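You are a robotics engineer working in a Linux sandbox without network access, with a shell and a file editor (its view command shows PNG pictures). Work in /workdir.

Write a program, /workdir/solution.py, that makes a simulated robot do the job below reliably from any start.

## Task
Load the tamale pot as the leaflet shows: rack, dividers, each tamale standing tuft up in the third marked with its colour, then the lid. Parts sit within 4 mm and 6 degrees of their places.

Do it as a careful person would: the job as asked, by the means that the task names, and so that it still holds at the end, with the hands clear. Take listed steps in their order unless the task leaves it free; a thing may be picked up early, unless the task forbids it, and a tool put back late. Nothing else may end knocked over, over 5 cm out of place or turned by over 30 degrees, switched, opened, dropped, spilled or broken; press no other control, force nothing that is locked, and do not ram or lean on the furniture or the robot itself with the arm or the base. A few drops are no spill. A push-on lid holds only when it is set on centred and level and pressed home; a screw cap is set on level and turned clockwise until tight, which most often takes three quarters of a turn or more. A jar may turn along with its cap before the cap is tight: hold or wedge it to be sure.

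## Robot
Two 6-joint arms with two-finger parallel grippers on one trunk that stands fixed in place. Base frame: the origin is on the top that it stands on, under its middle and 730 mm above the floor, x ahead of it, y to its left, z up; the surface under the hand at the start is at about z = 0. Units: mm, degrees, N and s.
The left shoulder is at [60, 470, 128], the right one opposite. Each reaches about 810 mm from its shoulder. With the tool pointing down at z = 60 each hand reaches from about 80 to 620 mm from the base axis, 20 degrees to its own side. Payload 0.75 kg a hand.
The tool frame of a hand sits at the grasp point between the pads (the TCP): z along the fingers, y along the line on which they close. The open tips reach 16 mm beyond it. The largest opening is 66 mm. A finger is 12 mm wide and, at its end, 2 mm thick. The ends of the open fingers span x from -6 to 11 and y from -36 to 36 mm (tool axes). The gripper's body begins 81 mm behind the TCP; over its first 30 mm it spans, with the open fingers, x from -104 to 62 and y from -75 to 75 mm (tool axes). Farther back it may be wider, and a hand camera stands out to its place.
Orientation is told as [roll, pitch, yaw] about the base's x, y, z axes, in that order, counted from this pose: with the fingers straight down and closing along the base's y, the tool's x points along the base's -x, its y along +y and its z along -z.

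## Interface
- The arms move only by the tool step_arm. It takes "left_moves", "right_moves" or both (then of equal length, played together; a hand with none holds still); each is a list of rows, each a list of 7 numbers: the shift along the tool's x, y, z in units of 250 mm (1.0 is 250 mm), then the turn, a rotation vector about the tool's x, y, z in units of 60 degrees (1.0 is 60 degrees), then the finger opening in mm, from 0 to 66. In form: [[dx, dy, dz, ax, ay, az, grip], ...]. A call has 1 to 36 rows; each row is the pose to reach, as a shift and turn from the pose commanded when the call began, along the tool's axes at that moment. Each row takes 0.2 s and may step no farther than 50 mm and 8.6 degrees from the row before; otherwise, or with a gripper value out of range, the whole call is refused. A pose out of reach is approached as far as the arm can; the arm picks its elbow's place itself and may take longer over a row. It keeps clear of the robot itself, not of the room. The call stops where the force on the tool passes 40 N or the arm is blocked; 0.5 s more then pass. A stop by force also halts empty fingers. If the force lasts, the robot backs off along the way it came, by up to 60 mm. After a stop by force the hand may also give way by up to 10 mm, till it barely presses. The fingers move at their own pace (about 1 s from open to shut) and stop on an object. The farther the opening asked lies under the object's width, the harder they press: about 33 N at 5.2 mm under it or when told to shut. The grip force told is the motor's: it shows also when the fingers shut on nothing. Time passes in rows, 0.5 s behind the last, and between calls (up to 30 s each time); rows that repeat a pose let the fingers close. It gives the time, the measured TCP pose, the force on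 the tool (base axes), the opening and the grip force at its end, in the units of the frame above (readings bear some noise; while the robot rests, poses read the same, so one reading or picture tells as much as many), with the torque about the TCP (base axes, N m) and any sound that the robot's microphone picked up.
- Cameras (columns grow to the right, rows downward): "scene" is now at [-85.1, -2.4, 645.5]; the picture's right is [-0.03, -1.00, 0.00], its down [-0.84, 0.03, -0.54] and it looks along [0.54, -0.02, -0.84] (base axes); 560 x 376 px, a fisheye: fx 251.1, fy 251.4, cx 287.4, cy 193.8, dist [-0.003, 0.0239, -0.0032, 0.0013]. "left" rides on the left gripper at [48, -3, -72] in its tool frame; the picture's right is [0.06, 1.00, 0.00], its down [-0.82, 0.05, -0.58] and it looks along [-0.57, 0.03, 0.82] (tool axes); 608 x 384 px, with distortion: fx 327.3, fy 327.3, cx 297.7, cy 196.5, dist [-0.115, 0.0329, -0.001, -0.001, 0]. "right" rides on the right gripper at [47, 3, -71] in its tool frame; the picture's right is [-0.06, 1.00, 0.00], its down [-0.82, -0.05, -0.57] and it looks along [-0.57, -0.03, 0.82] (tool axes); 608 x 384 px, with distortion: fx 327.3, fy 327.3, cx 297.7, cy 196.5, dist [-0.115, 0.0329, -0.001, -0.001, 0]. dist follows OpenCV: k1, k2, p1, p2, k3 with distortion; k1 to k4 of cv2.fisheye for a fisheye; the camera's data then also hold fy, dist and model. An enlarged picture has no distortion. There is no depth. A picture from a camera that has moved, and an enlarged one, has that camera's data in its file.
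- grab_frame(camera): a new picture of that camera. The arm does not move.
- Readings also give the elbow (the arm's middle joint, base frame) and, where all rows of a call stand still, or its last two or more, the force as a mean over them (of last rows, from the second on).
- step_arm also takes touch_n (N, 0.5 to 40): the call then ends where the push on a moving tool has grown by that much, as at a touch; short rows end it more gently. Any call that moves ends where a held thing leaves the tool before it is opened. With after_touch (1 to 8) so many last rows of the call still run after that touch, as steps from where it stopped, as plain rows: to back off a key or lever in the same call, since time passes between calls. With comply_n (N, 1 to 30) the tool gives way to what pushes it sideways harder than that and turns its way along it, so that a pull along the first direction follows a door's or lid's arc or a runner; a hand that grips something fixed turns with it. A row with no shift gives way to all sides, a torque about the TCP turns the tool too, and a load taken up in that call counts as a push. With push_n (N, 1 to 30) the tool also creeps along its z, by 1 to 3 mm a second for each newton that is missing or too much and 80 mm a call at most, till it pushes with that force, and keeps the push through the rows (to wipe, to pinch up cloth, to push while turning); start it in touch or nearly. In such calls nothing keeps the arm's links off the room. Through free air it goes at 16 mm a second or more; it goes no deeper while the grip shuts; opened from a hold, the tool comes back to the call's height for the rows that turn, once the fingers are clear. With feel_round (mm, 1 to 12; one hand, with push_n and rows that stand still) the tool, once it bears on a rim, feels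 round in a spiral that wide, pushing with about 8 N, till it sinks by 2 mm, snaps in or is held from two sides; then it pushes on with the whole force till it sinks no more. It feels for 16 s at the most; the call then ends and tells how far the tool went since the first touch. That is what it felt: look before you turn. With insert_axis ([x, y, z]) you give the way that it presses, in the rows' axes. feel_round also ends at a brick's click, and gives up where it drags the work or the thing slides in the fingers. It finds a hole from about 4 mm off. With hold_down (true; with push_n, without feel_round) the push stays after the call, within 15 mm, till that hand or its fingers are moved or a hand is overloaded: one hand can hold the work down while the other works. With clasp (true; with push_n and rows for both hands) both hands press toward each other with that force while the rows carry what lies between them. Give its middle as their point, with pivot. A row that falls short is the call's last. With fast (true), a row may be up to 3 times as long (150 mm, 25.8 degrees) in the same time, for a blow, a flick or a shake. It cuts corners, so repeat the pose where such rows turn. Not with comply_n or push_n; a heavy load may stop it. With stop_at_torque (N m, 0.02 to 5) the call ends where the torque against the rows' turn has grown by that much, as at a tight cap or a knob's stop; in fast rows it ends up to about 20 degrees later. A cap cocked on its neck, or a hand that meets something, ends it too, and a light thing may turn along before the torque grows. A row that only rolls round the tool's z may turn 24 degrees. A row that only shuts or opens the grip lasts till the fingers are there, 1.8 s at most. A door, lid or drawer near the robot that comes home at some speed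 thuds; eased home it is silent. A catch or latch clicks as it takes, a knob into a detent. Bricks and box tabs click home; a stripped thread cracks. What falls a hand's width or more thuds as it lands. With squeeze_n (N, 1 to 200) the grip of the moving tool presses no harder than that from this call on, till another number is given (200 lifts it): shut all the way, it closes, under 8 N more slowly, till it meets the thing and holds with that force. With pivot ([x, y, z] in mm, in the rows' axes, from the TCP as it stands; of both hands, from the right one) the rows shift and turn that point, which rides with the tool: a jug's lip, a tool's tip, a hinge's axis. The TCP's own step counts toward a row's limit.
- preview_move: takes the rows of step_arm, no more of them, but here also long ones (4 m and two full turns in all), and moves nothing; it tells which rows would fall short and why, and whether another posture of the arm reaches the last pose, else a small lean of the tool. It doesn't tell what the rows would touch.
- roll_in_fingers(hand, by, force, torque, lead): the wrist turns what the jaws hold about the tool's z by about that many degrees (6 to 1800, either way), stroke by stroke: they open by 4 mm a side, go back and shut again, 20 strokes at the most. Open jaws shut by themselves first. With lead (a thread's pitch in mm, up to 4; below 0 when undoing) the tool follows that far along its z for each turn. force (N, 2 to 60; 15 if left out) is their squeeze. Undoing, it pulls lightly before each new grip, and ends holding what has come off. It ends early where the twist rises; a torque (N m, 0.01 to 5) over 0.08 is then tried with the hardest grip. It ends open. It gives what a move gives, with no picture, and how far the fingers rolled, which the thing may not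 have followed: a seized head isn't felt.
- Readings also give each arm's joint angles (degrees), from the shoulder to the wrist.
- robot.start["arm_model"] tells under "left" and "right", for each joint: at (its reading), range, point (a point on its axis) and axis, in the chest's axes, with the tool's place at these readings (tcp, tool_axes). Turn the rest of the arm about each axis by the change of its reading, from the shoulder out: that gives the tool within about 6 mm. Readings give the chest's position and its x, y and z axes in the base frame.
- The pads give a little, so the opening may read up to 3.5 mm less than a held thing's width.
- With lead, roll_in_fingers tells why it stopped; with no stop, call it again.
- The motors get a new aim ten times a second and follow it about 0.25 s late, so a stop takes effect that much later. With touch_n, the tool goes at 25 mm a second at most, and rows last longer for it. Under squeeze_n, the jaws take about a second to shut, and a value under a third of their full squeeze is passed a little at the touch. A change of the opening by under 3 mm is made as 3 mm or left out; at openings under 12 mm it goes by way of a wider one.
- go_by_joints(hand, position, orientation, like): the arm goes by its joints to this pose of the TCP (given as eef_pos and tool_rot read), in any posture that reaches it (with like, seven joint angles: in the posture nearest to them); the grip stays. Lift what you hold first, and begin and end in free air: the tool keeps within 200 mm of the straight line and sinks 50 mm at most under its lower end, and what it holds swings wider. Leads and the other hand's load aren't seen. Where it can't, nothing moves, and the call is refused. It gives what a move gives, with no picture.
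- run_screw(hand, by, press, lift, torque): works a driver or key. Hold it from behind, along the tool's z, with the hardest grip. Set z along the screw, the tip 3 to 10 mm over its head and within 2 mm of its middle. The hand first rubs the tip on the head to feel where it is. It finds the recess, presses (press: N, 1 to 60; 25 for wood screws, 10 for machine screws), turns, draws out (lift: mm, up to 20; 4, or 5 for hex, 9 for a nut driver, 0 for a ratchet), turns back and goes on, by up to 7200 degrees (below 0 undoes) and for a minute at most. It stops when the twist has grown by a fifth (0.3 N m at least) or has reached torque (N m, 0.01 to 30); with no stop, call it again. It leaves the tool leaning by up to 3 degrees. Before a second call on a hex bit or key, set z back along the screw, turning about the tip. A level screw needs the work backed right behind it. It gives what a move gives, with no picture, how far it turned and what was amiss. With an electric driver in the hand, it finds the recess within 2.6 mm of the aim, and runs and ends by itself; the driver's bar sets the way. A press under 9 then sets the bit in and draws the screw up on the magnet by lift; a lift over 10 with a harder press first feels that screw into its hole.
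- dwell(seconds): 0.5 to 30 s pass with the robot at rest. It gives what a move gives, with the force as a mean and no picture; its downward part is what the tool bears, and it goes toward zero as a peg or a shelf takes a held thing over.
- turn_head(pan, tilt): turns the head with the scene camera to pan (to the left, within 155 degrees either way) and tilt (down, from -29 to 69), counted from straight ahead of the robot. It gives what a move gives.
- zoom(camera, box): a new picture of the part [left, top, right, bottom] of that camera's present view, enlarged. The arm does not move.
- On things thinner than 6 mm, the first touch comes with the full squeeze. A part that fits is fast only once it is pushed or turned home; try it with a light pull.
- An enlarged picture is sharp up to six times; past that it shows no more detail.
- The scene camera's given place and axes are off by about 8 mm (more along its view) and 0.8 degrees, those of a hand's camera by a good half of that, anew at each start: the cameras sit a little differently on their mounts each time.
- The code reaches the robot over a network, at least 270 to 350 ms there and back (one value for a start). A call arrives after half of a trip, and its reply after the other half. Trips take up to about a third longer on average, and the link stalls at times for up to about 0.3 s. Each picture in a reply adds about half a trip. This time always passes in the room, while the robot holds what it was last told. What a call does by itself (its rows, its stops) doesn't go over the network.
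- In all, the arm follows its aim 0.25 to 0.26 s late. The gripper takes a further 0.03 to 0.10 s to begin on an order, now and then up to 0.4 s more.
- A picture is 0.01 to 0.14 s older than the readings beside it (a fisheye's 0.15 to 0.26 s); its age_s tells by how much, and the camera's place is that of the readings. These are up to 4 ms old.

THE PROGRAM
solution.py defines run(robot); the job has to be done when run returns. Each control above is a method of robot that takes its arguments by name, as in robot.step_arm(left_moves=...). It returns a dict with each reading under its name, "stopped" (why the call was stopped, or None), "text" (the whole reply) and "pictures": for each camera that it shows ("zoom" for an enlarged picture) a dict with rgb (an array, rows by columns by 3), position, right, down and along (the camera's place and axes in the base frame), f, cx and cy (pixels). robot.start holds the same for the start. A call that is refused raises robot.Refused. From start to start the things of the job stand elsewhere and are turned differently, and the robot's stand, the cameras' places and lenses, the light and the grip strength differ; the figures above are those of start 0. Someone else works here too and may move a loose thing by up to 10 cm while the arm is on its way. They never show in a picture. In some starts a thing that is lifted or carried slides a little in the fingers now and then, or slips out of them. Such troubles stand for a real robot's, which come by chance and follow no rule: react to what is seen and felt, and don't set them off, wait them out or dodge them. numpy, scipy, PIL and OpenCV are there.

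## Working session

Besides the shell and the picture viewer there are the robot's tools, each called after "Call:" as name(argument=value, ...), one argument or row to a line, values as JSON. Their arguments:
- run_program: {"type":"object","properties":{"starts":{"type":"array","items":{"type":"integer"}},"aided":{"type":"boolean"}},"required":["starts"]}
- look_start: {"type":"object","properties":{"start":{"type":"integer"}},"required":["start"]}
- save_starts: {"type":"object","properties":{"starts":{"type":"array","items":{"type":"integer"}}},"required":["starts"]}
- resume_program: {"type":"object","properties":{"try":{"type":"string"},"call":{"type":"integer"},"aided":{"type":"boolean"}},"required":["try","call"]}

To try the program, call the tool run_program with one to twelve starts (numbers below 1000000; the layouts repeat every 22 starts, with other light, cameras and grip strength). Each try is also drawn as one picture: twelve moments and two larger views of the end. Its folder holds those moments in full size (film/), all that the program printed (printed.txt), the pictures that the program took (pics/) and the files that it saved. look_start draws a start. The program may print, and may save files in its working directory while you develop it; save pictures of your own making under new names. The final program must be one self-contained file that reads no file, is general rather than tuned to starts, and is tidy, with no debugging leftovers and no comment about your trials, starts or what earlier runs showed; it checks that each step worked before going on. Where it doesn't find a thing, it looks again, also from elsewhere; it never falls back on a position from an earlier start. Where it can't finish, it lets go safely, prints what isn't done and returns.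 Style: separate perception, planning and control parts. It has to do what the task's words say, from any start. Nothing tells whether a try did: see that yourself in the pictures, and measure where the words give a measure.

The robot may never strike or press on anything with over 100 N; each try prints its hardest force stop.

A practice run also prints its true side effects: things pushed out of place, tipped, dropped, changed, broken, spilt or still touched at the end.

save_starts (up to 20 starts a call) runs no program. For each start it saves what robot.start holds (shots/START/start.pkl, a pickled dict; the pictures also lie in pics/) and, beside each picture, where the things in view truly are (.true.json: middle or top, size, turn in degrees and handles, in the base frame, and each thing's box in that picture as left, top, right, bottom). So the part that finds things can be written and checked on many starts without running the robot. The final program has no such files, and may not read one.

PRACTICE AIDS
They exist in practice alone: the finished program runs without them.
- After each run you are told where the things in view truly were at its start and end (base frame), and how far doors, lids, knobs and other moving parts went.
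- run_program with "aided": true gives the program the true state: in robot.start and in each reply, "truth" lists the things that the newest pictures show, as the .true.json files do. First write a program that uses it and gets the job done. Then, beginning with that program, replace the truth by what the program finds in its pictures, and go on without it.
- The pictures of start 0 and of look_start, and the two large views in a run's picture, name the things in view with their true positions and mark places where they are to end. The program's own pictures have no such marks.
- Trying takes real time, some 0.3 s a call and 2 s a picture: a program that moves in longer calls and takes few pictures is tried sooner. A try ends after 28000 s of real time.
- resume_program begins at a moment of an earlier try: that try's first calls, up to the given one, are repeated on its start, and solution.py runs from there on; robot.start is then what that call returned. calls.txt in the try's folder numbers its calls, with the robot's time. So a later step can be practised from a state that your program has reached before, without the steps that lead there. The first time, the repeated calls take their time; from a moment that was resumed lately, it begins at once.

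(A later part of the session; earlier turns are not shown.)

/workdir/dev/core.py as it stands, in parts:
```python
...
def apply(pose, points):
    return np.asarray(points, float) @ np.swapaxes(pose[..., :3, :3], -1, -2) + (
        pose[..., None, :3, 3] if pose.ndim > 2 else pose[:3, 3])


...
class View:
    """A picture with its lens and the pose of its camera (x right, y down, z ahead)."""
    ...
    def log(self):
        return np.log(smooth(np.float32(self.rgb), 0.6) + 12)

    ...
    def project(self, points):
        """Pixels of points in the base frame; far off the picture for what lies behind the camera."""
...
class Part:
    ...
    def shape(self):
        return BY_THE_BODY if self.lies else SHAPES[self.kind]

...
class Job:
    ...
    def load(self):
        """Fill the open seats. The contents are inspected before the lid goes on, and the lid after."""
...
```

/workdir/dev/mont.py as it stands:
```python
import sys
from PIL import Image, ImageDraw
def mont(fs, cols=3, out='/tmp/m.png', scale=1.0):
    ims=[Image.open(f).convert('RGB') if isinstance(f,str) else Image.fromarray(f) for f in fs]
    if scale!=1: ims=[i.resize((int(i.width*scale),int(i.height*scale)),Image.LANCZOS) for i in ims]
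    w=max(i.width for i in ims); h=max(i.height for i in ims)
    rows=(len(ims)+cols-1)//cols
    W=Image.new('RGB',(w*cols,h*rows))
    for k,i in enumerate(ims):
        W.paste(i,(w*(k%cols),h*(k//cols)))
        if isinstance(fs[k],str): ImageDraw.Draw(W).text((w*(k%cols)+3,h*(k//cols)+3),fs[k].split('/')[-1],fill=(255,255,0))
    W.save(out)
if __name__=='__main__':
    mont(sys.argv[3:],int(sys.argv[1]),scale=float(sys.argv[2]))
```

```bash
cd /workdir; sed -n 90,175p runs/030_start156/debug.txt | grep -v "travel\|straight" | cut -c1-220 | head -60; echo; echo ======; sed -n 90,260p runs/030_start157/debug.txt | grep -v "slid?" | cut -c1-200 | grep -v "travel .* 225\.\]" | head -120
```

```text
#154 244s   slid? False v58 5 0.83 true [365.   0. 235.] err [ 10.   -1.8 -43.3] tilt 0.1/37 dyaw 0.2
#157 248s   slid? False v59 5 0.83 true [367.   0. 219.] err [  9.8  -1.9 -43.3] tilt 0.1/37 dyaw 0.2
#159 250s   slid? False v60 5 1.00 true [366.  -1. 204.] err [ 10.5  -1.8 -43.4] tilt 0.2/37 dyaw 0.1
#160 253s RETRY
#162 256s   pot v61 152 0.96 [-0.2  0.1  0.7]
#166 261s   fit13 measure_load2 divider 38 0.60 x17 d [-2.8  0.5 -0.4  0.6 -0.1 -1.1] true [350.  31. 258.] err [  3.2   6.3 -45.2] tilt 0.7/39 dyaw -1.4
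#170 268s   slid? False v64 6 1.00 true [368.  -1. 254.] err [  7.6  -0.6 -44.5] tilt 0.3/39 dyaw -0.1
#172 271s   slid? False v65 5 0.83 true [369.   1. 235.] err [  6.7  -1.1 -45. ] tilt 0.2/39 dyaw -0.2
#174 273s   slid? False v66 5 1.00 true [372.   1. 219.] err [  7.5  -1.8 -44.1] tilt 0.1/39 dyaw -0.2
#176 275s   slid? False v67 2 0.33 true [370.   1. 205.] err [  7.9  -1.8 -44.9] tilt 0.2/39 dyaw -0.4
#177 278s RETRY
#179 282s   pot v68 153 0.96 [3.7 1.5 2.1]
#183 287s   fit14 measure_load2 divider 44 0.64 x17 d [ -5.7   0.6 -12.8   2.   -1.3  -1.1] true [354.  36. 259.] err [  0.5   1.6 -58.5] tilt 2.3/40 dyaw -2.1
#183 287s !! Setback: the divider has slid too far in the fingers
#189 299s   fit15 measure_load1 divider 10 1.00 x1 d [ 0.5  0.5 -0.3 -0.1 -0.8 -0.6] true [ 445. -305.  152.] err [  1.6  -4.3 -56.5] tilt 1.3/42 dyaw 0.1
#195 306s   grip 10 {} width 9.7 force 0.0
   [call 197: heard: thud]
#201 314s   pot v73 154 0.97 [3.7 1.5 2.1]
#210 332s   fit16 examine rack 208 0.86 x1 d [-0.6  0.4  1.   0.1  0.2  0.3] true [334.   0.  67.] err [ 1.1 -0.1 -0.5] tilt 0.3/0 dyaw 0.4
#210 332s INSPECTED x............. []
#225 339s   fit17 confirm lid 89 0.90 x1 d [ 8.4  3.9  1.1  0.2 -0.5 -0. ] true [420. 290.  31.] err [-2.2 -0.9  0.6] tilt 0.5/0
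#226 339s   fit18 confirm divider 42 0.86 x1 d [ 5.2 -3.6  0.  -2.   0.1 -0.1] true [ 447. -240.   58.] err [-1.1 -0.4  0.1] tilt 2.0/2 dyaw -0.2
#227 339s   fit19 confirm divider 47 0.96 x1 d [ 6.8 -3.5  0.  -2.   0.1  0. ] true [ 447. -170.   58.] err [-1.4 -0.4  0.1] tilt 2.0/2 dyaw -0.0
#228 339s   fit20 confirm divider 20 0.51 x1 d [ 1.7  0.6  0.1  3.5 -0.   0.5] true [ 447. -170.   58.] err [-84.5  37.9   0.1] tilt 3.5/2 dyaw 0.5
#228 339s SURVEY lid [418 289  32]; divider [ 446 -240   58]; divider [ 446 -170   58]; divider [ 362 -132   58]; green tamale [ 265 -270   59]; green tamale [ 309 -394   50]; red tamale [ 168 -236   59]; red tamale [ 36
#228 339s TAKE divider right  cost 4.6 lean 40 [ 445. -241.    9.] -> [382.   2.  38.]
#231 358s   pot v93 156 0.98 [3.7 1.4 2.1]
#232 358s   fit21 take divider 18 0.86 x1 d [0.5 1.1 1.  1.3 0.  0.2] true [ 447. -240.   58.] err [-0.6  0.7  1.1] tilt 0.7/2 dyaw -0.0
#234 361s   fit22 take divider 20 0.95 x1 d [ 0.1 -0.2  0.2 -0.2  0.   0.4] true [ 447. -240.   58.] err [-0.6  0.5  1.3] tilt 0.8/2 dyaw 0.4
#236 365s   grip 0 {'squeeze_n': 30} width 0.9 force 33.0
#243 374s   fit23 measure_load2 divider 53 0.87 x1 d [ 3.2 -2.1  0.   0.  -0.3 -0.3] true [363.  43. 214.] err [-1.5  0.1  0.1] tilt 0.2/0 dyaw -0.0
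#247 380s   slid? False v98 1 0.25 true [379.   1. 210.] err [-0.2  0.2 -1. ] tilt 0.3/0 dyaw 0.1
#250 384s   slid? False v99 4 1.00 true [380.   2. 193.] err [-0.8 -0.1 -0.5] tilt 0.3/1 dyaw 0.2
#254 389s   slid? False v100 4 1.00 true [384.   2. 177.] err [-1.  -0.6 -0.4] tilt 0.2/0 dyaw 0.2
#256 391s   slid? False v101 4 1.00 true [383.   2. 160.] err [-0.3 -1.1 -0.3] tilt 0.2/0 dyaw 0.1
#258 396s   grip 10 {} width 9.7 force 0.1
#261 399s   fit24 check divider 21 1.00 x1 d [-0.   2.3  0.6  1.2  0.5 -0.3] true [384.   2.  88.] err [-1.5  1.5 -0.9] tilt 1.3/0 dyaw -0.2
#261 399s TAKE divider right  cost 5.2 lean 40 [ 445. -171.    9.] -> [310.  40.  38.]
#264 404s   pot v103 156 0.98 [3.8 1.5 2.1]
#265 404s   fit25 take divider 21 1.00 x1 d [ 0.4  1.2  0.9  1.2  0.  -0. ] true [ 447. -170.   58.] err [-1.   0.8  0.9] tilt 0.8/2 dyaw -0.1
#267 407s   fit26 take divider 21 0.95 x1 d [ 0.2 -0.7  0.5 -0.6  0.  -0. ] true [ 447. -170.   58.] err [-0.9  0.1  1.4] tilt 1.4/2 dyaw -0.1

======
#179 281s   fit17 confirm divider NONE 3 0.10 x1 d [ 0.2 -2.   0.   0.1  0.  -0.1] true [ 447. -170.   58.] err [ 13.7 242.4  -0. ] tilt 0.1/2 dyaw -0.1
#179 281s   fit18 confirm divider 19 0.53 x1 d [ 0.6 14.3  0.2 -0.9 -0.  -0. ] true [ 447. -170.   58.] err [ 14.  258.7   0.1] tilt 0.9/2 dyaw -0.0
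#179 281s SURVEY lid [496 350  31]; divider [ 446 -170   58]; divider [ 446 -239   58]; red tamale [ 359 -252   59]; red tamale [ 249 -376   59]; pink tamale [ 260 -263   59]; pink tamale [ 176 -256  
#179 281s TAKE divider right  cost 4.4 lean 35 [ 448. -248.    9.] -> [383.  -8.  37.]
#181 288s     travel right [ 415. -238.  159.] miss [-0.7  0.7 -0.5] w 25.9
#182 288s   pot v76 160 1.00 [ 0.2 -0.2 -0. ]
#183 288s   fit19 take divider 19 0.95 x1 d [-0.1 -1.1 -0.1  0.3 -0.   0. ] true [ 447. -239.   58.] err [-1.3 -1.1  0. ] tilt 3.7/4 dyaw -0.1
#184 291s     straight z 125 miss [ 0.7 -1.6 -1.3] [ 0.   0.2 -0.1] w 25.9 F [-1.2 -0.8  1.8]
#185 291s   fit20 take divider 19 0.95 x1 d [-0.5  0.5 -0.9  0.7 -0.   0. ] true [ 447. -239.   58.] err [-1.8 -0.6 -0.9] tilt 3.0/4 dyaw -0.1
#186 294s     straight z 101 miss [-0.5 -0.8 -1. ] [-0.   0.5 -0.2] w 25.9 F [-4.5 -1.8  0.6]
#187 295s   grip 0 {'squeeze_n': 30} width 1.1 force 33.1
#188 298s     straight z 139 miss [ 1.   1.6 -0.1] [ 0.2  0.2 -0.2] w 0.7 F [ 1.   1.9 -4.9]
#192 304s     travel right [362.  42. 262.] miss [ 2.2  0.1 -1.9] w 0.7
#194 304s   fit21 measure_load2 divider 58 0.94 x1 d [ 0.1  1.5 -3.  -0.7 -0.6  1.2] true [355.  39. 212.] err [ 1.5  0.4 -1.9] tilt 0.7/1 dyaw 0.3
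#196 309s     travel right [392.  -8. 265.] miss [-0.5  1.2 -1.3] w 0.7
#197 310s     straight z 260 miss [ 0.7  0.5 -1.5] [-0.2  0.3 -0.1] w 0.7 F [ 7.2 12.9  4.1]
#199 312s     straight z 240 miss [ 0.   0.9 -1.6] [ 0.   0.1 -0. ] w 0.7 F [ 5.8 12.4  4.1]
#201 314s     straight z 226 miss [-0.2 -0.2 -1.2] [-0.2  0.1  0.2] w 0.7 F [ 5.7 11.7  2.7]
#203 316s     straight z 210 miss [ 0.  -0.4  0.3] [ 0.1 -0.1  0. ] w 0.7 F [ 5.2 10.3  1.8]
#205 320s     straight z 134 miss [-0.6 -0.3  1.1] [-0.   0.2  0.1] w 0.7 F [-0.2  0.7  3.5]
#206 321s   grip 10 {} width 9.6 force 0.1
#207 323s     straight z 158 miss [-0.3  1.1  1. ] [ 0.2 -0.1 -0. ] w 9.6 F [-0.2  1.5 -3.5]
#208 324s     straight z 193 miss [-3.7  1.5  3.2] [0.2 0.1 0.3] w 25.5 F [-0.3  0.1 -3. ]
#209 324s   fit22 check divider 18 1.00 x1 d [-0.   0.3  0.  -0.1  0.  -0. ] true [378.  -2.  88.] err [ 1.2  0.1 -1.5] tilt 0.1/0 dyaw -0.0
#209 324s TAKE divider right  cost 4.5 lean 35 [ 448. -178.    9.] -> [312.  33.  37.]
#211 329s     travel right [ 416. -172.  159.] miss [ 0.5 -0.9 -1.4] w 25.5
#212 329s   pot v86 160 1.00 [ 0.3 -0.1  0. ]
#213 329s   fit23 take divider 19 0.95 x1 d [ 0.  -1.2  0.   0.1  0.   0. ] true [ 447. -170.   58.] err [-1.1 -1.2  0.1] tilt 1.9/2 dyaw -0.0
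#214 332s     straight z 125 miss [-0.9  0.2 -1.1] [0.1 0.1 0. ] w 25.5 F [-0.3 -1.1  1.9]
#215 332s   fit24 take divider 19 0.90 x1 d [-0.2  0.7 -0.4  1.  -0.   0.1] true [ 447. -170.   58.] err [-1.3 -0.5 -0.3] tilt 1.0/2 dyaw 0.0
#216 334s     straight z 101 miss [0.6 0.2 1. ] [ 0.2 -0.2 -0.1] w 25.5 F [-4.  -3.7  0.7]
#217 335s   grip 0 {'squeeze_n': 30} width 0.7 force 33.4
#218 337s     straight z 137 miss [ 0.4 -0.2 -0.1] [-0.1  0.1 -0.4] w 0.7 F [ 0.7  0.1 -3.8]
#220 343s     travel right [308.  42. 260.] miss [ 0.4 -0.7 -1.6] w 0.7
#222 343s   fit25 measure_load2 divider 42 0.71 x1 d [-0.7 -1.4 -2.2 -0.2  1.6 -0.6] true [310.  38. 212.] err [ 0.8 -0.  -0.8] tilt 1.7/1 dyaw -0.6
#224 347s     travel right [307.  41. 262.] miss [ 1.3 -0.7 -2.7] w 0.7
#225 348s     straight z 257 miss [-0.4 -0.2 -1.1] [-0.1 -0.2 -0.1] w 0.7 F [ 9.  10.1  3.5]
#227 350s     straight z 237 miss [ 0.3  0.3 -1. ] [-0.3 -0.  -0.1] w 0.7 F [ 8.5 10.8  2.8]
#229 352s     straight z 223 miss [-0.2  0.2 -1.1] [-0.4 -0.1  0. ] w 0.7 F [7.1 8.1 2.6]
#231 354s     straight z 207 miss [ 1.6 -0.3 -1. ] [-0.1 -0.  -0. ] w 0.7 F [8.5 9.5 1.3]
#232 355s     straight z 207 miss [ 0.8  0.5 -1. ] [ 0.1 -0.1 -0.2] w 0.7 F [4.8 7.1 0.5]
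#234 358s     straight z 131 miss [0.1 1.3 3.3] [ 0.2  0.1 -0.1] w 0.7 F [1.1 0.4 4.6]
#235 360s   grip 10 {} width 9.6 force 0.1
#236 361s     straight z 155 miss [ 0.4 -0.5  0.1] [ 0.1  0.2 -0.1] w 9.6 F [ 2.   2.9 -2.3]
#237 363s     straight z 188 miss [ 1.7 -3.9  1.8] [-0.  -0.  -0.4] w 25.5 F [ 0.8  2.2 -3.8]
#238 363s   fit26 check divider 19 0.95 x1 d [ 0.  -0.7  0.2 -0.3  0.1  0.7] true [308.  40.  88.] err [ 1.4 -1.  -1.3] tilt 0.3/0 dyaw -0.3
#238 363s !! Setback: no divider is within reach
#240 370s     travel right [ 300. -560.  340.] miss [-0.1 -1.4  0.5] w 25.5
#242 370s   pot v97 160 1.00 [ 0.3 -0.2 -0. ]
#251 387s   fit27 examine divider 94 0.93 x1 d [-1.2 -0.3 -0.  -1.5 -0.1 -0.1] true [378.  -1.  88.] err [ 0.1 -1.5 -1.6] tilt 1.5/0 dyaw -0.1
#251 387s   fit28 examine divider 77 0.73 x1 d [ 0.7  1.   0.7  1.5 -0.2  0.9] true [308.  40.  88.] err [-0.4 -1.3 -0.8] tilt 1.6/0 dyaw -0.1
#251 387s INSPECTED xxx........... []
#253 393s     travel right [ 300. -560.  340.] miss [ 1.3 -1.5 -0.3] w 65.9
#266 393s   fit29 confirm lid 89 0.90 x1 d [ 6.9  3.5  0.3  0.3 -0.4 -0. ] true [498. 351.  31.] err [-2.  -1.4 -0.2] tilt 0.5/0
#273 415s   fit30 confirm divider NONE 3 0.16 x1 d [-0.1 -1.2  0.  -0.3  0.   0. ] true [378.  -1.  88.] err [ 46.1 -41.8 -30. ] tilt 0.3/0 dyaw 0.1
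#273 415s   fit31 confirm divider NONE 7 1.00 x1 d [ 0.   2.  -0.  -0.1 -0.  -0.1] true [378.  -1.  88.] err [ 46.2 -38.6 -30. ] tilt 0.1/0 dyaw -0.0
#275 423s     travel left [300. 560. 340.] miss [-0.9 -1.1 -0.3] w 65.9
#283 439s     travel right [ 300. -560.  340.] miss [-1.   0.3 -0.5] w 65.9
#291 455s     travel left [300. 560. 340.] miss [0.4 0.1 0.5] w 65.9
#299 470s     travel right [ 300. -560.  340.] miss [-1.4  0.6 -0.9] w 65.9
#307 484s     travel left [300. 560. 340.] miss [-1.2  1.2  0.3] w 65.9
#316 505s     travel right [ 300. -560.  340.] miss [-0.7 -0.   0.9] w 65.9
#323 520s SURVEY lid [496 350  31]; red tamale [ 359 -252   59]; red tamale [ 249 -376   59]; pink tamale [ 260 -263   59]; pink tamale [ 176 -256   59]; green tamale [160  45  59]; pink tamale [ 458 
#323 520s !! Setback: no divider is within reach
#325 526s     travel left [300. 560. 340.] miss [-0.6  0.4 -0.5] w 65.9
#327 526s   pot v130 160 1.00 [ 0.3 -0.2 -0. ]
#336 544s   fit32 examine divider 92 0.91 x1 d [-1.  -0.3  0.  -1.4  0.  -0.2] true [378.  -1.  88.] err [ 0.2 -1.4 -1.5] tilt 1.4/0 dyaw -0.2
#336 544s   fit33 examine divider 80 0.77 x1 d [1.3 0.9 0.4 1.6 0.1 0.7] true [308.  40.  88.] err [-0.7 -0.7 -1.2] tilt 1.6/0 dyaw -0.3
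#336 544s INSPECTED xxx........... []
#338 550s     travel right [ 300. -560.  340.] miss [-2.1 -0.   0.1] w 65.9
#351 550s   fit34 confirm lid 90 0.91 x1 d [ 6.9  3.4  0.4  0.3 -0.5 -0. ] true [498. 351.  31.] err [-2.  -1.4 -0.2] tilt 0.5/0
#358 572s   fit35 confirm divider NONE 3 0.15 x1 d [-0.1 -0.7  0.  -1.   0.   0. ] true [378.  -1.  88.] err [ 44.1 -39.3 -30. ] tilt 1.0/0 dyaw 0.1
#358 572s   fit36 confirm divider NONE 7 1.00 x1 d [ 0.   0.5 -0.  -0.  -0.  -0.1] true [378.  -1.  88.] err [ 44.2 -38.1 -30. ] tilt 0.0/0 dyaw -0.1
#360 579s     travel left [300. 560. 340.] miss [-0.   0.2 -1.6] w 65.9
#368 596s     travel right [ 300. -560.  340.] miss [ 0.7  0.9 -0.7] w 65.9
#376 612s     travel left [300. 560. 340.] miss [-0.8  0.6  1. ] w 65.9
#384 626s     travel right [ 300. -560.  340.] miss [-0.1 -1.3  0.4] w 65.9
#392 641s     travel left [300. 560. 340.] miss [0.2 0.4 0.2] w 65.9
#401 661s     travel right [ 300. -560.  340.] miss [-1.4 -0.7 -0.7] w 65.9
#408 676s SURVEY lid [496 350  31]; red tamale [ 359 -252   59]; red tamale [ 249 -376   59]; pink tamale [ 260 -263   59]; pink tamale [ 176 -256   59]; green tamale [160  45  59]; pink tamale [ 458 
#408 676s !! Setback: no divider is within reach
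#410 683s     travel left [300. 560. 340.] miss [-0.1  0.3 -1.6] w 65.9
#410 683s !! Not done, not in place: divider, pink tamale, pink tamale, pink tamale, red tamale, red tamale, red tamale, green tamale, green tamale, green tamale, lid
#410 683s end
```

```bash
cd /workdir; ls runs | sed 's/_.*//' | sort | uniq -c | tr '\n' ' '; echo; echo "-- measure_load dividers with poor share or big d"; grep -H "measure_load. divider" runs/0{1,2,3}*/debug.txt | python3 -c "
import sys,re,numpy as np
n=0
for l in sys.stdin:
    m=re.search(r'divider (NONE )?(\d+) ([\d.]+) x(\d+) d \[([^\]]*)\].*err \[([^\]]*)\]',l)
    if not m: continue
    n+=1
    d=np.array(m[5].split(),float); e=np.array(m[6].split(),float)
    if m[1] or np.abs(e).max()>5 or abs(d[2])>8 or abs(d[4])>6: print(l.strip()[5:200].replace('/debug.txt',''))
print(n)
"; echo "-- confirm shares"; grep -h "confirm divider" runs/0{2,3}*/debug.txt | python3 -c "
import sys,re,numpy as np
good=[];bad=[]
for l in sys.stdin:
    m=re.search(r'divider (NONE )?(\d+) ([\d.]+) x(\d+) d \[([^\]]*)\].*err \[([^\]]*)\]',l)
    if not m: continue
    e=np.array(m[6].split(),float)
    (good if np.abs(e).max()<6 else bad).append((float(m[3]),int(m[2])))
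good.sort(); bad.sort(); print(len(good),good[:15]); print(len(bad),bad[-25:])
"; echo "-- divider setbacks"; grep -H "Setback.*divider" runs/0{1,2,3}*/printed.txt | grep -v "^runs/02[89]" | sed 's/runs.//; s/.printed.txt//' | uniq -c | grep -v "no divider"
```

```text
      1 002       1 004       1 005       2 006       1 007       1 008       1 009       1 010      10 011       6 012       5 013       1 014       6 015       1 016       1 017      12 018      10 019       4 020      10 021      10 022       8 023      10 024       8 025      10 026       8 027      12 028      12 029      12 030 
-- measure_load dividers with poor share or big d
015_start0:#98 180s   fit17 measure_load1 divider NONE 7 1.00 x10 d [ 0.9 -1.  -5.3 -0.4  2.3 -0.4] true [356.  41. 214.] err [ 1.5  0.2 -7.1] tilt 2.5/0 dyaw -1.0
015_start0:#123 217s   fit26 measure_load1 divider NONE 7 1.00 x10 d [ 9.5 -0.9  1.5 -0.  -9.5 -0.4] true [311.  37. 213.] err [-3.6  8.2 -0.2] tilt 9.1/0 dyaw -0.5
015_start1:#100 180s   fit17 measure_load1 divider NONE 7 0.88 x10 d [ 17.   -0.7 -11.6   0.1 -23.9   0.2] true [356.  38. 208.] err [  9.4  13.9 -13. ] tilt 23.5/0 dyaw -0.2
015_start1:#128 221s   fit26 measure_load1 divider NONE 6 0.86 x10 d [ 16.7   0.4  -1.9   0.  -24.6  -0.3] true [308.  36. 211.] err [-7.7 14.  -3.3] tilt 23.2/1 dyaw -0.8
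015_start1:#161 266s   fit35 measure_load1 divider NONE 8 1.00 x10 d [ 1.4  1.2 -9.2 -0.1 -0.2 -0.5] true [308. -44. 214.] err [-0.6  1.7 -9.8] tilt 0.3/0 dyaw -0.2
015_start2:#97 168s   fit17 measure_load1 divider NONE 8 1.00 x10 d [ 15.4  -0.3 -10.5   0.4 -24.2  -0.6] true [359.  41. 215.] err [  7.1  13.5 -10.7] tilt 24.4/1 dyaw -1.1
015_start2:#122 205s   fit26 measure_load1 divider NONE 6 1.00 x10 d [ 0.2 -0.  -8.9 -0.7 -0.5  0.4] true [310.  39. 216.] err [-0.1  0.2 -8.8] tilt 1.0/0 dyaw 0.0
015_start2:#151 244s   fit35 measure_load1 divider NONE 11 1.00 x10 d [-0.  -0.2 -0.  -0.2 -0.1 -0.1] true [308. -41. 216.] err [ 0.  -0.4 -1. ] tilt 1.0/1 dyaw 0.2
015_start3:#98 182s   fit17 measure_load1 divider NONE 7 1.00 x10 d [ 16.9  -0.9  -2.6   0.5 -23.5   1. ] true [354.  38. 211.] err [ 9.2 14.9 -2.5] tilt 22.6/1 dyaw 0.1
015_start3:#124 223s   fit26 measure_load1 divider NONE 6 0.75 x10 d [ 17.6  -1.  -11.1   0.5 -24.7  -0.9] true [308.  38. 211.] err [ -8.2  15.9 -12.3] tilt 24.1/1 dyaw -1.3
015_start4:#100 176s   fit17 measure_load1 divider NONE 5 1.00 x10 d [-0.1  0.1 -0.4  0.  -0.   0. ] true [357.  39. 212.] err [-0.2  0.  -2. ] tilt 0.2/0 dyaw -0.6
015_start4:#126 216s   fit26 measure_load1 divider NONE 6 0.86 x10 d [ 15.   -1.5 -10.    0.8 -22.9   0.7] true [311.  39. 213.] err [ -5.8  12.4 -10.8] tilt 22.2/0 dyaw -0.8
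015_start4:#154 258s   fit35 measure_load1 divider NONE 9 1.00 x10 d [ 2.  -0.7 -7.8  0.4 -0.1 -0. ] true [309. -44. 217.] err [ 1.4  1.2 -9.3] tilt 0.6/0 dyaw -0.2
015_start5:#96 164s   fit17 measure_load1 divider NONE 7 1.00 x10 d [  8.   -0.7 -10.4   0.4 -12.6  -1. ] true [356.  41. 211.] err [  3.5   6.2 -10.4] tilt 12.4/0 dyaw -1.7
015_start5:#121 200s   fit26 measure_load1 divider NONE 5 1.00 x10 d [ 14.4  -0.1  -1.1  -0.1 -23.8   0.6] true [306.  42. 215.] err [-7.4 11.9 -1.3] tilt 24.5/0 dyaw 0.3
015_start5:#147 236s   fit35 measure_load1 divider NONE 11 0.92 x10 d [ 3.  -0.4 -7.6  0.3  1.8 -0.4] true [309. -35. 216.] err [ 0.7  2.7 -7.9] tilt 1.6/1 dyaw -0.1
019_start6:#121 192s   fit11 measure_load2 divider 62 0.94 x10 d [  9.9  -0.5 -16.5   0.1   1.1   0.7] true [359.  49. 201.] err [ 1.6  0.2 -3. ] tilt 1.2/1 dyaw -0.3
021_start22:#179 290s   fit19 measure_load2 divider 67 0.99 x10 d [-7.5 -0.3 -9.7 -0.2 -3.2  0.1] true [306. -48. 206.] err [-0.1  0.  -1.2] tilt 3.0/3 dyaw 0.3
023_start64:#151 235s   fit15 measure_load2 divider 55 0.83 x10 d [  6.3   0.8 -15.2   1.6  -0.9   0.1] true [308.  42. 197.] err [-2.3  0.   3.4] tilt 1.5/0 dyaw 1.0
023_start67:#121 208s   fit11 measure_load2 divider 36 0.52 x10 d [ -1.5   0.9 -19.5   0.6   0.9  -0.2] true [358.  44. 200.] err [-3.8 -7.8 -1.3] tilt 1.0/1 dyaw -0.2
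027_start113:#121 191s   fit11 measure_load2 divider 60 0.92 x1 d [  1.4  -1.5 -10.3   0.2  -4.4  -0.2] true [356.  40. 204.] err [ 1.3 -0.2 -2.4] tilt 4.3/4 dyaw -0.1
030_start156:#145 230s   fit12 measure_load2 divider 38 0.60 x17 d [-2.4 -0.4 -5.9  1.  -0.6  0.4] true [348.  26. 251.] err [  4.2   9.8 -44.2] tilt 1.0/37 dyaw -0.6
030_start156:#166 261s   fit13 measure_load2 divider 38 0.60 x17 d [-2.8  0.5 -0.4  0.6 -0.1 -1.1] true [350.  31. 258.] err [  3.2   6.3 -45.2] tilt 0.7/39 dyaw -1.4
030_start156:#183 287s   fit14 measure_load2 divider 44 0.64 x17 d [ -5.7   0.6 -12.8   2.   -1.3  -1.1] true [354.  36. 259.] err [  0.5   1.6 -58.5] tilt 2.3/40 dyaw -2.1
030_start156:#189 299s   fit15 measure_load1 divider 10 1.00 x1 d [ 0.5  0.5 -0.3 -0.1 -0.8 -0.6] true [ 445. -305.  152.] err [  1.6  -4.3 -56.5] tilt 1.3/42 dyaw 0.1
030_start157:#122 192s   fit11 measure_load2 divider 36 0.57 x17 d [  7.6  -2.8  -9.8   0.3 -12.5   0.1] true [362.  47. 194.] err [ 1.1 -3.6 14.2] tilt 13.1/13 dyaw -0.0
030_start157:#128 203s   fit12 measure_load1 divider 9 1.00 x17 d [  6.6   1.6 -15.5  -0.5   0.4  -0.3] true [ 446. -308.   78.] err [ 5.2 -2.1 -1.9] tilt 2.6/2 dyaw -0.2
030_start164:#195 313s   fit22 measure_load2 divider 52 0.83 x17 d [ 4.3 -1.8 -8.8 -0.7 -3.4 -0.2] true [309.  41. 206.] err [ 0.5  0.5 -3.2] tilt 3.2/3 dyaw -0.4
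310
-- confirm shares
325 [(0.73, 37), (0.84, 42), (0.84, 43), (0.86, 42), (0.86, 43), (0.86, 43), (0.86, 44), (0.87, 45), (0.87, 45), (0.88, 44), (0.88, 44), (0.88, 44), (0.88, 44), (0.88, 44), (0.88, 45)]
51 [(0.33, 6), (0.35, 6), (0.37, 7), (0.4, 2), (0.4, 2), (0.4, 21), (0.43, 9), (0.48, 10), (0.5, 2), (0.5, 3), (0.5, 18), (0.5, 18), (0.51, 20), (0.53, 19), (0.53, 19), (0.53, 19), (0.56, 20), (0.6, 15), (0.63, 17), (0.71, 22), (0.79, 11), (1.0, 7), (1.0, 7), (1.0, 7), (1.0, 8)]
-- divider setbacks
      1 019_start9:Setback: the divider is not seen where it was put
      1 027_start117:Setback: the divider has slipped
      1 027_start117:Setback: the divider is not where it was
      1 030_start156:Setback: the divider has slid too far in the fingers
      1 030_start156:Setback: the divider is not where it was
      1 030_start156:Setback: the fingers did not get hold of the divider
      5 030_start156:Setback: the divider is not where it was
      1 030_start157:Setback: the divider has slid too far in the fingers
      1 030_start159:Setback: the divider has slipped
```

```bash
cd /workdir; python3 - <<'E'
import glob,re,numpy as np
# lowering of dividers: lag at each stop, retries
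rows=[]
for f in sorted(glob.glob('runs/0[123]*/debug.txt')):
    if f[5:8] in ('028','029'): continue
    L=open(f).read().split('\n'); kind=None; buf=[]
    for i,l in enumerate(L):
        if 'TAKE' in l: kind='divider' if 'divider' in l else 'rack' if 'rack' in l else 'lid' if ' lid ' in l else 'tamale'
        if 'RETRY' in l:
            print(f[5:17],kind,'|',re.sub(r'\s+',' ',L[i-1])[:130])
E
```

```text
015_start0/d tamale | #422 691s fit125 has_slid1 green tamale 47 0.60 x1 d [-2.3 -0.7 1.6 0. -2.9 0. ] true [352. -37. 157.] err [-0.5 -0.5 2.2] tilt 2.
015_start1/d tamale | #307 502s straight z 135 miss [1.3 0.2 7. ] [ 0.9 -0.4 -0.3] w 18.5 F [1.2 3.3 7.3]
015_start1/d tamale | #1053 1722s straight z 65 miss [ 0.1 -0.2 9.7] [-0.2 -1.8 -0.6] w 36.2 F [-0.5 -0.3 1.6]
015_start1/d tamale | #1059 1730s straight z 66 miss [-0.9 -1. 9.5] [ 0.2 -1.5 -0.6] w 36.2 F [0.6 0.8 1.9]
015_start2/d tamale | #253 407s fit71 has_slid1 green tamale 46 0.75 x1 d [ 3.2 0.8 -4.7 1.5 4.8 0. ] true [394. -27. 122.] err [ 2.2 1. -4.5] tilt 5.1/
015_start2/d tamale | #260 418s fit74 has_slid1 green tamale 39 0.57 x1 d [-1.3 1.3 0.6 1.3 -0.1 0. ] true [392. -27. 208.] err [-0.9 0.1 -0.1] tilt 1.1
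015_start2/d tamale | #267 424s fit77 has_slid1 green tamale 48 0.83 x10 d [ 2.6 0.6 -4.7 0.3 5. 0.2] true [394. -27. 208.] err [ 2. 1. -5.2] tilt 5.2/2
015_start2/d tamale | #349 548s straight z 133 miss [1.4 3.3 8.5] [ 0.7 -1. 0.3] w 18.7 F [0.9 3.2 8.1]
015_start3/d divider | #158 272s fit38 has_slid1 divider 21 0.91 x10 d [ 6.2 -0.8 0.5 -0.6 -10.3 -0.1] true [308. -43. 178.] err [ 3.2 4.6 -0.9] tilt 10.
015_start3/d divider | #166 280s fit41 has_slid1 divider 22 0.96 x10 d [ 8.1 -0.5 0.6 0.1 -11.3 -0.6] true [311. -40. 211.] err [ 4.2 6.5 -0.7] tilt 11.1
015_start3/d tamale | #280 449s fit79 has_slid1 pink tamale 19 0.59 x10 d [-4.9 0.7 -4.8 1.6 12.5 -0.1] true [278. -43. 122.] err [-3.3 -1.9 -5.8] tilt 
019_start6/d divider | #132 206s slid? True v53 6 0.86 true [379. -2. 162.] err [ 0.2 -0.5 -2.5] tilt 0.2/0 dyaw -0.8
019_start7/d tamale | #542 826s slid? True v209 8 0.22 true [266. 457. 67.] err [ 1.2 0.5 -1.2] tilt 0.4/9
019_start7/d tamale | #550 835s slid? True v213 6 0.15 true [265. 456. 66.] err [ 1.6 1.4 -1.2] tilt 0.2/8
021_start41/ divider | #194 291s slid? True v72 13 0.81 true [309. -44. 176.] err [-1. 1.6 -0.9] tilt 0.1/0 dyaw 1.0
022_start22/ divider | #130 219s slid? True v53 3 0.75 true [379. -2. 159.] err [-0.1 0.7 -0.7] tilt 0.3/0 dyaw -0.1
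022_start42/ tamale | #329 515s straight z 135 miss [1.4 1.4 7. ] [ 0.8 -0.2 -0.3] w 19.4 F [1.4 2.2 7.4]
023_start53/ divider | #130 219s straight z 127 miss [ 2. 1. 10.4] [ 0.2 -1.2 0.2] w 0.8 F [-1.7 -0.7 13.2]
023_start53/ tamale | #255 406s slid? True v96 31 0.56 true [281. -39. 206.] err [ 0.2 -1.6 3.7] tilt 0.1/1
023_start53/ tamale | #490 783s slid? True v173 13 0.27 true [354. -36. 101.] err [0.3 0.1 0.4] tilt 0.3/2
023_start64/ divider | #161 249s straight z 219 miss [ 1. -1. 12.4] [ 1.1 -0.6 -0.2] w 0.9 F [6.2 5.9 8.4]
023_start64/ tamale | #338 507s straight z 133 miss [1. 1.8 7.2] [ 1. -0.1 -0.1] w 18.9 F [1.1 1.7 7.3]
023_start67/ tamale | #379 618s straight z 136 miss [1.2 1.9 7.3] [ 1. -0.2 -0.2] w 18.8 F [0.4 1.8 7.5]
023_start67/ tamale | #393 636s straight z 136 miss [0.8 1.1 7.2] [ 1.2 -0.2 -0.1] w 18.8 F [-0.1 -0.6 7.5]
023_start67/ tamale | #409 656s straight z 136 miss [1.6 0.5 6.6] [ 0.9 -0.2 -0.3] w 18.8 F [1.8 0.6 7.1]
024_start68/ rack | #99 169s straight z 112 miss [ 1.5 -1.6 8.2] [-0.9 -0.4 0.2] w 31.4 F [-1.2 1.7 12.7]
024_start74/ tamale | #342 503s slid? True v127 22 0.63 true [391. 22. 98.] err [0.6 1.8 2.2] tilt 0.2/1
025_start95/ tamale | #342 502s straight z 134 miss [1.5 2.8 8.1] [ 0.9 -0.8 0.4] w 18.0 F [2.2 3.9 9.7]
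025_start95/ tamale | #357 520s straight z 134 miss [0.2 2.1 8.7] [ 0.7 -0.7 0.2] w 18.0 F [1.6 2. 8.8]
025_start95/ tamale | #371 537s straight z 134 miss [0.9 1.9 8.6] [ 0.7 -0.8 0.4] w 18.0 F [1.6 1.4 7.8]
025_start95/ tamale | #386 556s straight z 134 miss [0.5 2.2 9.2] [ 1. -1. 0.4] w 17.7 F [-0.2 -1. 9. ]
025_start95/ tamale | #400 572s straight z 133 miss [0.4 3. 8.7] [ 0.9 -0.9 0.5] w 17.7 F [-0.3 1.4 8.6]
025_start95/ tamale | #414 589s straight z 134 miss [0.8 1.8 9.5] [ 0.8 -1. 0.5] w 17.7 F [0.5 1. 7.4]
025_start96/ tamale | #369 545s slid? True v136 22 0.61 true [325. 60. 100.] err [ 0.7 2.2 -0.4] tilt 0.1/1
027_start103 divider | #130 215s straight z 207 miss [-0.4 -0.1 8.2] [ 0.8 -0.6 0.3] w 0.8 F [ 4.2 10.1 7.7]
027_start113 divider | #192 284s straight z 130 miss [0.3 1.9 7.9] [ 0.6 -0.4 0.1] w 0.8 F [ 0.3 1.1 14.2]
030_start156 divider | #137 220s straight z 129 miss [10.6 -1.1 38.4] [ 2.9 -3.3 -0.4] w 1.1 F [-2.8 -2.3 29.8]
030_start156 divider | #160 253s straight z 135 miss [ 2.2 0.9 21.3] [ 0.7 -1.8 0.8] w 0.9 F [-3.5 -1.3 17.9]
030_start156 divider | #177 278s straight z 136 miss [ 0.5 2.9 20.6] [ 0.6 -1.8 1.2] w 0.9 F [-3.6 -0.4 19.8]
```

```bash
cd /workdir; grep -H "Setback" runs/01[89]*/printed.txt runs/02[0-7]*/printed.txt runs/03*/printed.txt | grep -v "no .* within reach" | sed 's/runs.//; s/.printed.txt//; s/pink \|red \|green //' | awk -F'Setback:' '{print $2}' | sort | uniq -c | sort -rn; ls -d runs/01[89]* runs/02[0-7]* runs/03* | wc -l; cat dev/lg.py | head -40
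```

```text
     24  the left arm refused a move: 66.1 is not a number from 0 to 66
     12  the left arm finds no free way
      7  the divider is not where it was
      5  the right arm did not get through: stopped in row 6 (right hand): the held thing left the tool; the commanded pose is now the measuone
      4  the tamale is not where it was
      4  the left arm did not get through: stopped in row 5 (left hand): the held thing left the tool; the commanded pose is now the measuone
      3  the right arm did not get through: stopped in row 9 (right hand): the held thing left the tool; the commanded pose is now the measuone
      3  the right arm did not get through: stopped in row 5 (right hand): the held thing left the tool; the commanded pose is now the measuone
      3  the right arm did not get through: out of reach
      2  the tamale is not seen where it was put
      2  the right arm did not get through: stopped in row 7 (right hand): the held thing left the tool; the commanded pose is now the measuone
      2  the rack is not where it was
      2  the left arm did not get through: stopped in row 6 (left hand): the held thing left the tool; the commanded pose is now the measuone
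      2  the left arm did not get through: out of reach
      2  the divider has slipped
      2  the divider has slid too far in the fingers
      1  the tamale has slipped
      1  the tamale does not sit in the fingers as it should
      1  the tamale does not go into its place
      1  the right arm did not get through: stopped in row 16 (right hand): the force on the tool passed its limit at 41 N (the readings are from after the stop); the commanded pose is now the measuone
      1  the right arm did not get through: stopped in row 16 (right hand): the arm was blocked; the commanded pose is now the measuone
      1  the rack has slipped
      1  the lid is not where it was
      1  the left arm did not get through: stopped in row 7 (left hand): the held thing left the tool; the commanded pose is now the measuone
      1  the fingers did not get hold of the divider
      1  the divider is not seen where it was put
102
import sys, pickle, glob, time
sys.path.insert(0,'/workdir/dev')
from core import *
from mont import mont
np.set_printoptions(suppress=True, linewidth=200, precision=2)
RUNS=sorted(glob.glob('/workdir/runs/01[01]_start*'))
def load(d):
    L=pickle.load(open(d+'/log.pkl','rb'))
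    for v in L['views']:
        v['pic']=dict(v['pic']); v['pic']['rgb']=cv2.imdecode(v['pic']['rgb'],1)
    return L
def setup(L):
    s=L['start']; hands=('left','right')
    chains={h:Chain(s['arm_model'][h],np.array(s['chest position'])) for h in hands}
    mounts={h:inv(read_pose(s,h))@told_pose(s['pictures'][h]) for h in hands}
    return Calibration(chains,mounts)
def mk(cal,v):
    w=View(v["camera"],v["pic"]); w.pose=cal.camera_pose(v["camera"],w.told); return w
def dots(img,px,col=(255,255,0),k=1):
    for p in np.round(np.asarray(px).reshape(-1,2)*k+(k-1)/2).astype(int):
        if 0<=p[0]<img.shape[1] and 0<=p[1]<img.shape[0]: img[p[1],p[0]]=col
    return img
POT_TRUE=upright([332,-2,9],0)
def cals(): return pickle.load(open('/workdir/dev/cals.pkl','rb'))
def all_truth(L):
    T=[]
    for tr in [L['start'].get('truth')]+[v['truth'] for v in L['views']]:
        for t in tr or []:
            if not any(u['name']==t['name'] and norm(np.array(u['centre'])-t['centre'])<10 for u in T): T.append(t)
    return T
def tamale_truth(t):
    c=np.array(t['centre'],float)
    if t['tilt']<45: return shift(c-[0,0,50])
    a=t['yaw']+90; want=-90 if c[1]<-440 and c[0]<560 else (180 if c[0]<200 else 0)
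    if abs(wrap(a-want))>90: a+=180
    return shift(c)@turn('z',a)@turn('y',90)@shift(0,0,-50)
```

```bash
cd /workdir; for f in runs/01[89]*/debug.txt runs/02[0-7]*/debug.txt runs/03*/debug.txt; do awk -v f=$f '/TAKE/{k=$4" "$5; n=0} /grip 0 \{/{n=0} /straight|travel/{n++} /left the tool/ && /call/{print substr(f,6,12), k, "moves since grip", n}' $f; done | awk '{print}' | sort -k2 | column -c 200; cat dev/fd.py; cat dev/t51.py
```

```text
from lg import *
exec(open('/workdir/dev/restore.py').read())
def case(d):
    L=pickle.load(open(d+'/log.pkl','rb')); cal=restored_cal(L); w=restored_world(L,cal); views=[]; T={}
    for i in L['drop_views']:
        v=L['views'][i]; pic=dict(v['pic']); pic['rgb']=cv2.imdecode(pic['rgb'],1)[...,::-1].copy() if 0 else cv2.imdecode(pic['rgb'],1)[...,::-1].copy()
        u=View(v['camera'],pic); u.pose=v['pose']
        if 'hidden' in v: u.hidden=cv2.imdecode(v['hidden'],0)
        views.append(u)
        for t in v['truth']:
            if t['name']=='divider': T[tuple(t['centre'])]=t
    F=cal.pot@inv(POT_TRUE)
    T=[t for t in T.values() if all(norm(apply(F,t['centre'])-apply(p.pose,p.middle))>6 for p in w.parts if p.kind=='divider' and not w.in_pot(p.pose)) and t['centre'][2]<85]
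    return L,cal,w,views,T,F
from fd import *
rows=[]
for d in sorted(sum([glob.glob('/workdir/runs/%s*'%p) for p in sys.argv[2:]],[])):
    L,cal,w,views,T,F=case(d)
    if not T or 'rack has' in open(d+'/debug.txt').read(): continue
    t=T[0]; near=L.get('loss',np.array([440,-200,30.])); views=views[:int(sys.argv[1])] if 'loss' in L else views
    others=station_solids(w.board,w.pot)[1:]+[s for p in w.parts for s in p.solids]
    t0=time.time(); score,pose=find_fallen_divider(views,near,others); t1=time.time()
    def err(p): return '%s tilt %.0f yaw %.0f'%((apply(inv(F)@p,[0,0,49])-t['centre']).round(1),90-abs(90-tilt_of(p)),yaw_of(inv(F)@p)%180)
    for v in views: v.screens=w.solids()[len(w.fixed)+1:]
    f=fit_divider(views,pose,[5,5,5,6,6,6],7)
    print(d[-8:],t['centre'],t['tilt'],t['yaw']%180,'| %.2f'%score,err(pose),'|',err(f.pose),f.support,'%.2f'%f.share,'%.1fs'%(t1-t0))
    ims=[]
    for v in views[:4]:
        im=v.rgb[...,::-1].copy()
        for p,c in ((pose,(255,0,0)),(f.pose,(0,0,255))): cv2.polylines(im,[v.project(apply(p,[[-41.5,0,0],[41.5,0,0],[41.5,0,98],[-41.5,0,98]])).round().astype(np.int32)],True,c,1)
        ims.append(cv2.resize(im,(int(im.shape[1]*230/im.shape[0]),230),interpolation=cv2.INTER_AREA))
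    rows.append(np.hstack(ims))
w=max(r.shape[1] for r in rows)
cv2.imwrite('/tmp/m.png',np.vstack([np.pad(r,((0,0),(0,w-r.shape[1]),(0,0))) for r in rows[:6]]))bash: column: command not found
```

```bash
cd /workdir; for f in runs/01[89]*/debug.txt runs/02[0-7]*/debug.txt runs/03*/debug.txt; do awk -v f=$f '/TAKE/{k=$4" "$5; n=0} /grip 0 \{/{n=0} /straight|travel/{n++} /left the tool/ && /call/{print substr(f,6,12), k, n}' $f; done | sort -k2 | paste - - -; python3 - <<'E'
import sys; sys.path.insert(0,'dev')
from fd import *
L=pickle.load(open('runs/030_start157/log.pkl','rb'))
print(L.keys(), [n for n,_ in L['worlds']])
f=L['fits'][11]; print({k:(v if k not in('screens',) else '') for k,v in f.items() if k in('n','views','caller','spread','rough')})
ims=[]
for run,k in (('157',11),('156',12)):
    L=pickle.load(open('runs/030_start%s/log.pkl'%run,'rb')); f=L['fits'][k]; row=[]
    for i in f['views']:
        v=L['views'][i]; pic=dict(v['pic']); pic['rgb']=cv2.imdecode(pic['rgb'],1)[...,::-1].copy(); u=View(v['camera'],pic); u.pose=v['pose']
        im=u.rgb[...,::-1].copy()
        cv2.polylines(im,[u.project(apply(f['pose'],[[-41.5,0,0],[41.5,0,0],[41.5,0,98],[-41.5,0,98]])).round().astype(np.int32)],True,(0,0,255),1)
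        row.append(cv2.resize(im,(int(im.shape[1]*450/im.shape[0]),450),interpolation=cv2.INTER_AREA))
    ims.append(np.hstack(row))
cv2.imwrite('/tmp/m.png',np.vstack(ims))
E
```

```text
021_start25/ divider right 0	024_start68/ divider right 0	030_start159 divider right 0
022_start59/ divider right 1	027_start117 divider right 1	021_start22/ green tamale 0
022_start22/ green tamale 1	022_start44/ green tamale 1	025_start88/ green tamale 1
022_start56/ lid left 0	024_start70/ lid left 1	021_start23/ pink tamale 0
024_start70/ pink tamale 0	025_start95/ pink tamale 0	019_start8/d pink tamale 1
023_start67/ pink tamale 1	025_start89/ rack left 0	025_start81/ rack left 1
025_start81/ red tamale 0	030_start162 red tamale 0	024_start73/ red tamale 1
dict_keys(['views', 'fits', 'moves', 'worlds', 'start', 'cal']) [76, 179, 323, 408]
{'n': 122, 'views': [48, 49], 'spread': [4, 1.5, 4, 1.5, 4, 1], 'rough': 7, 'caller': 'measure_load2'}
```

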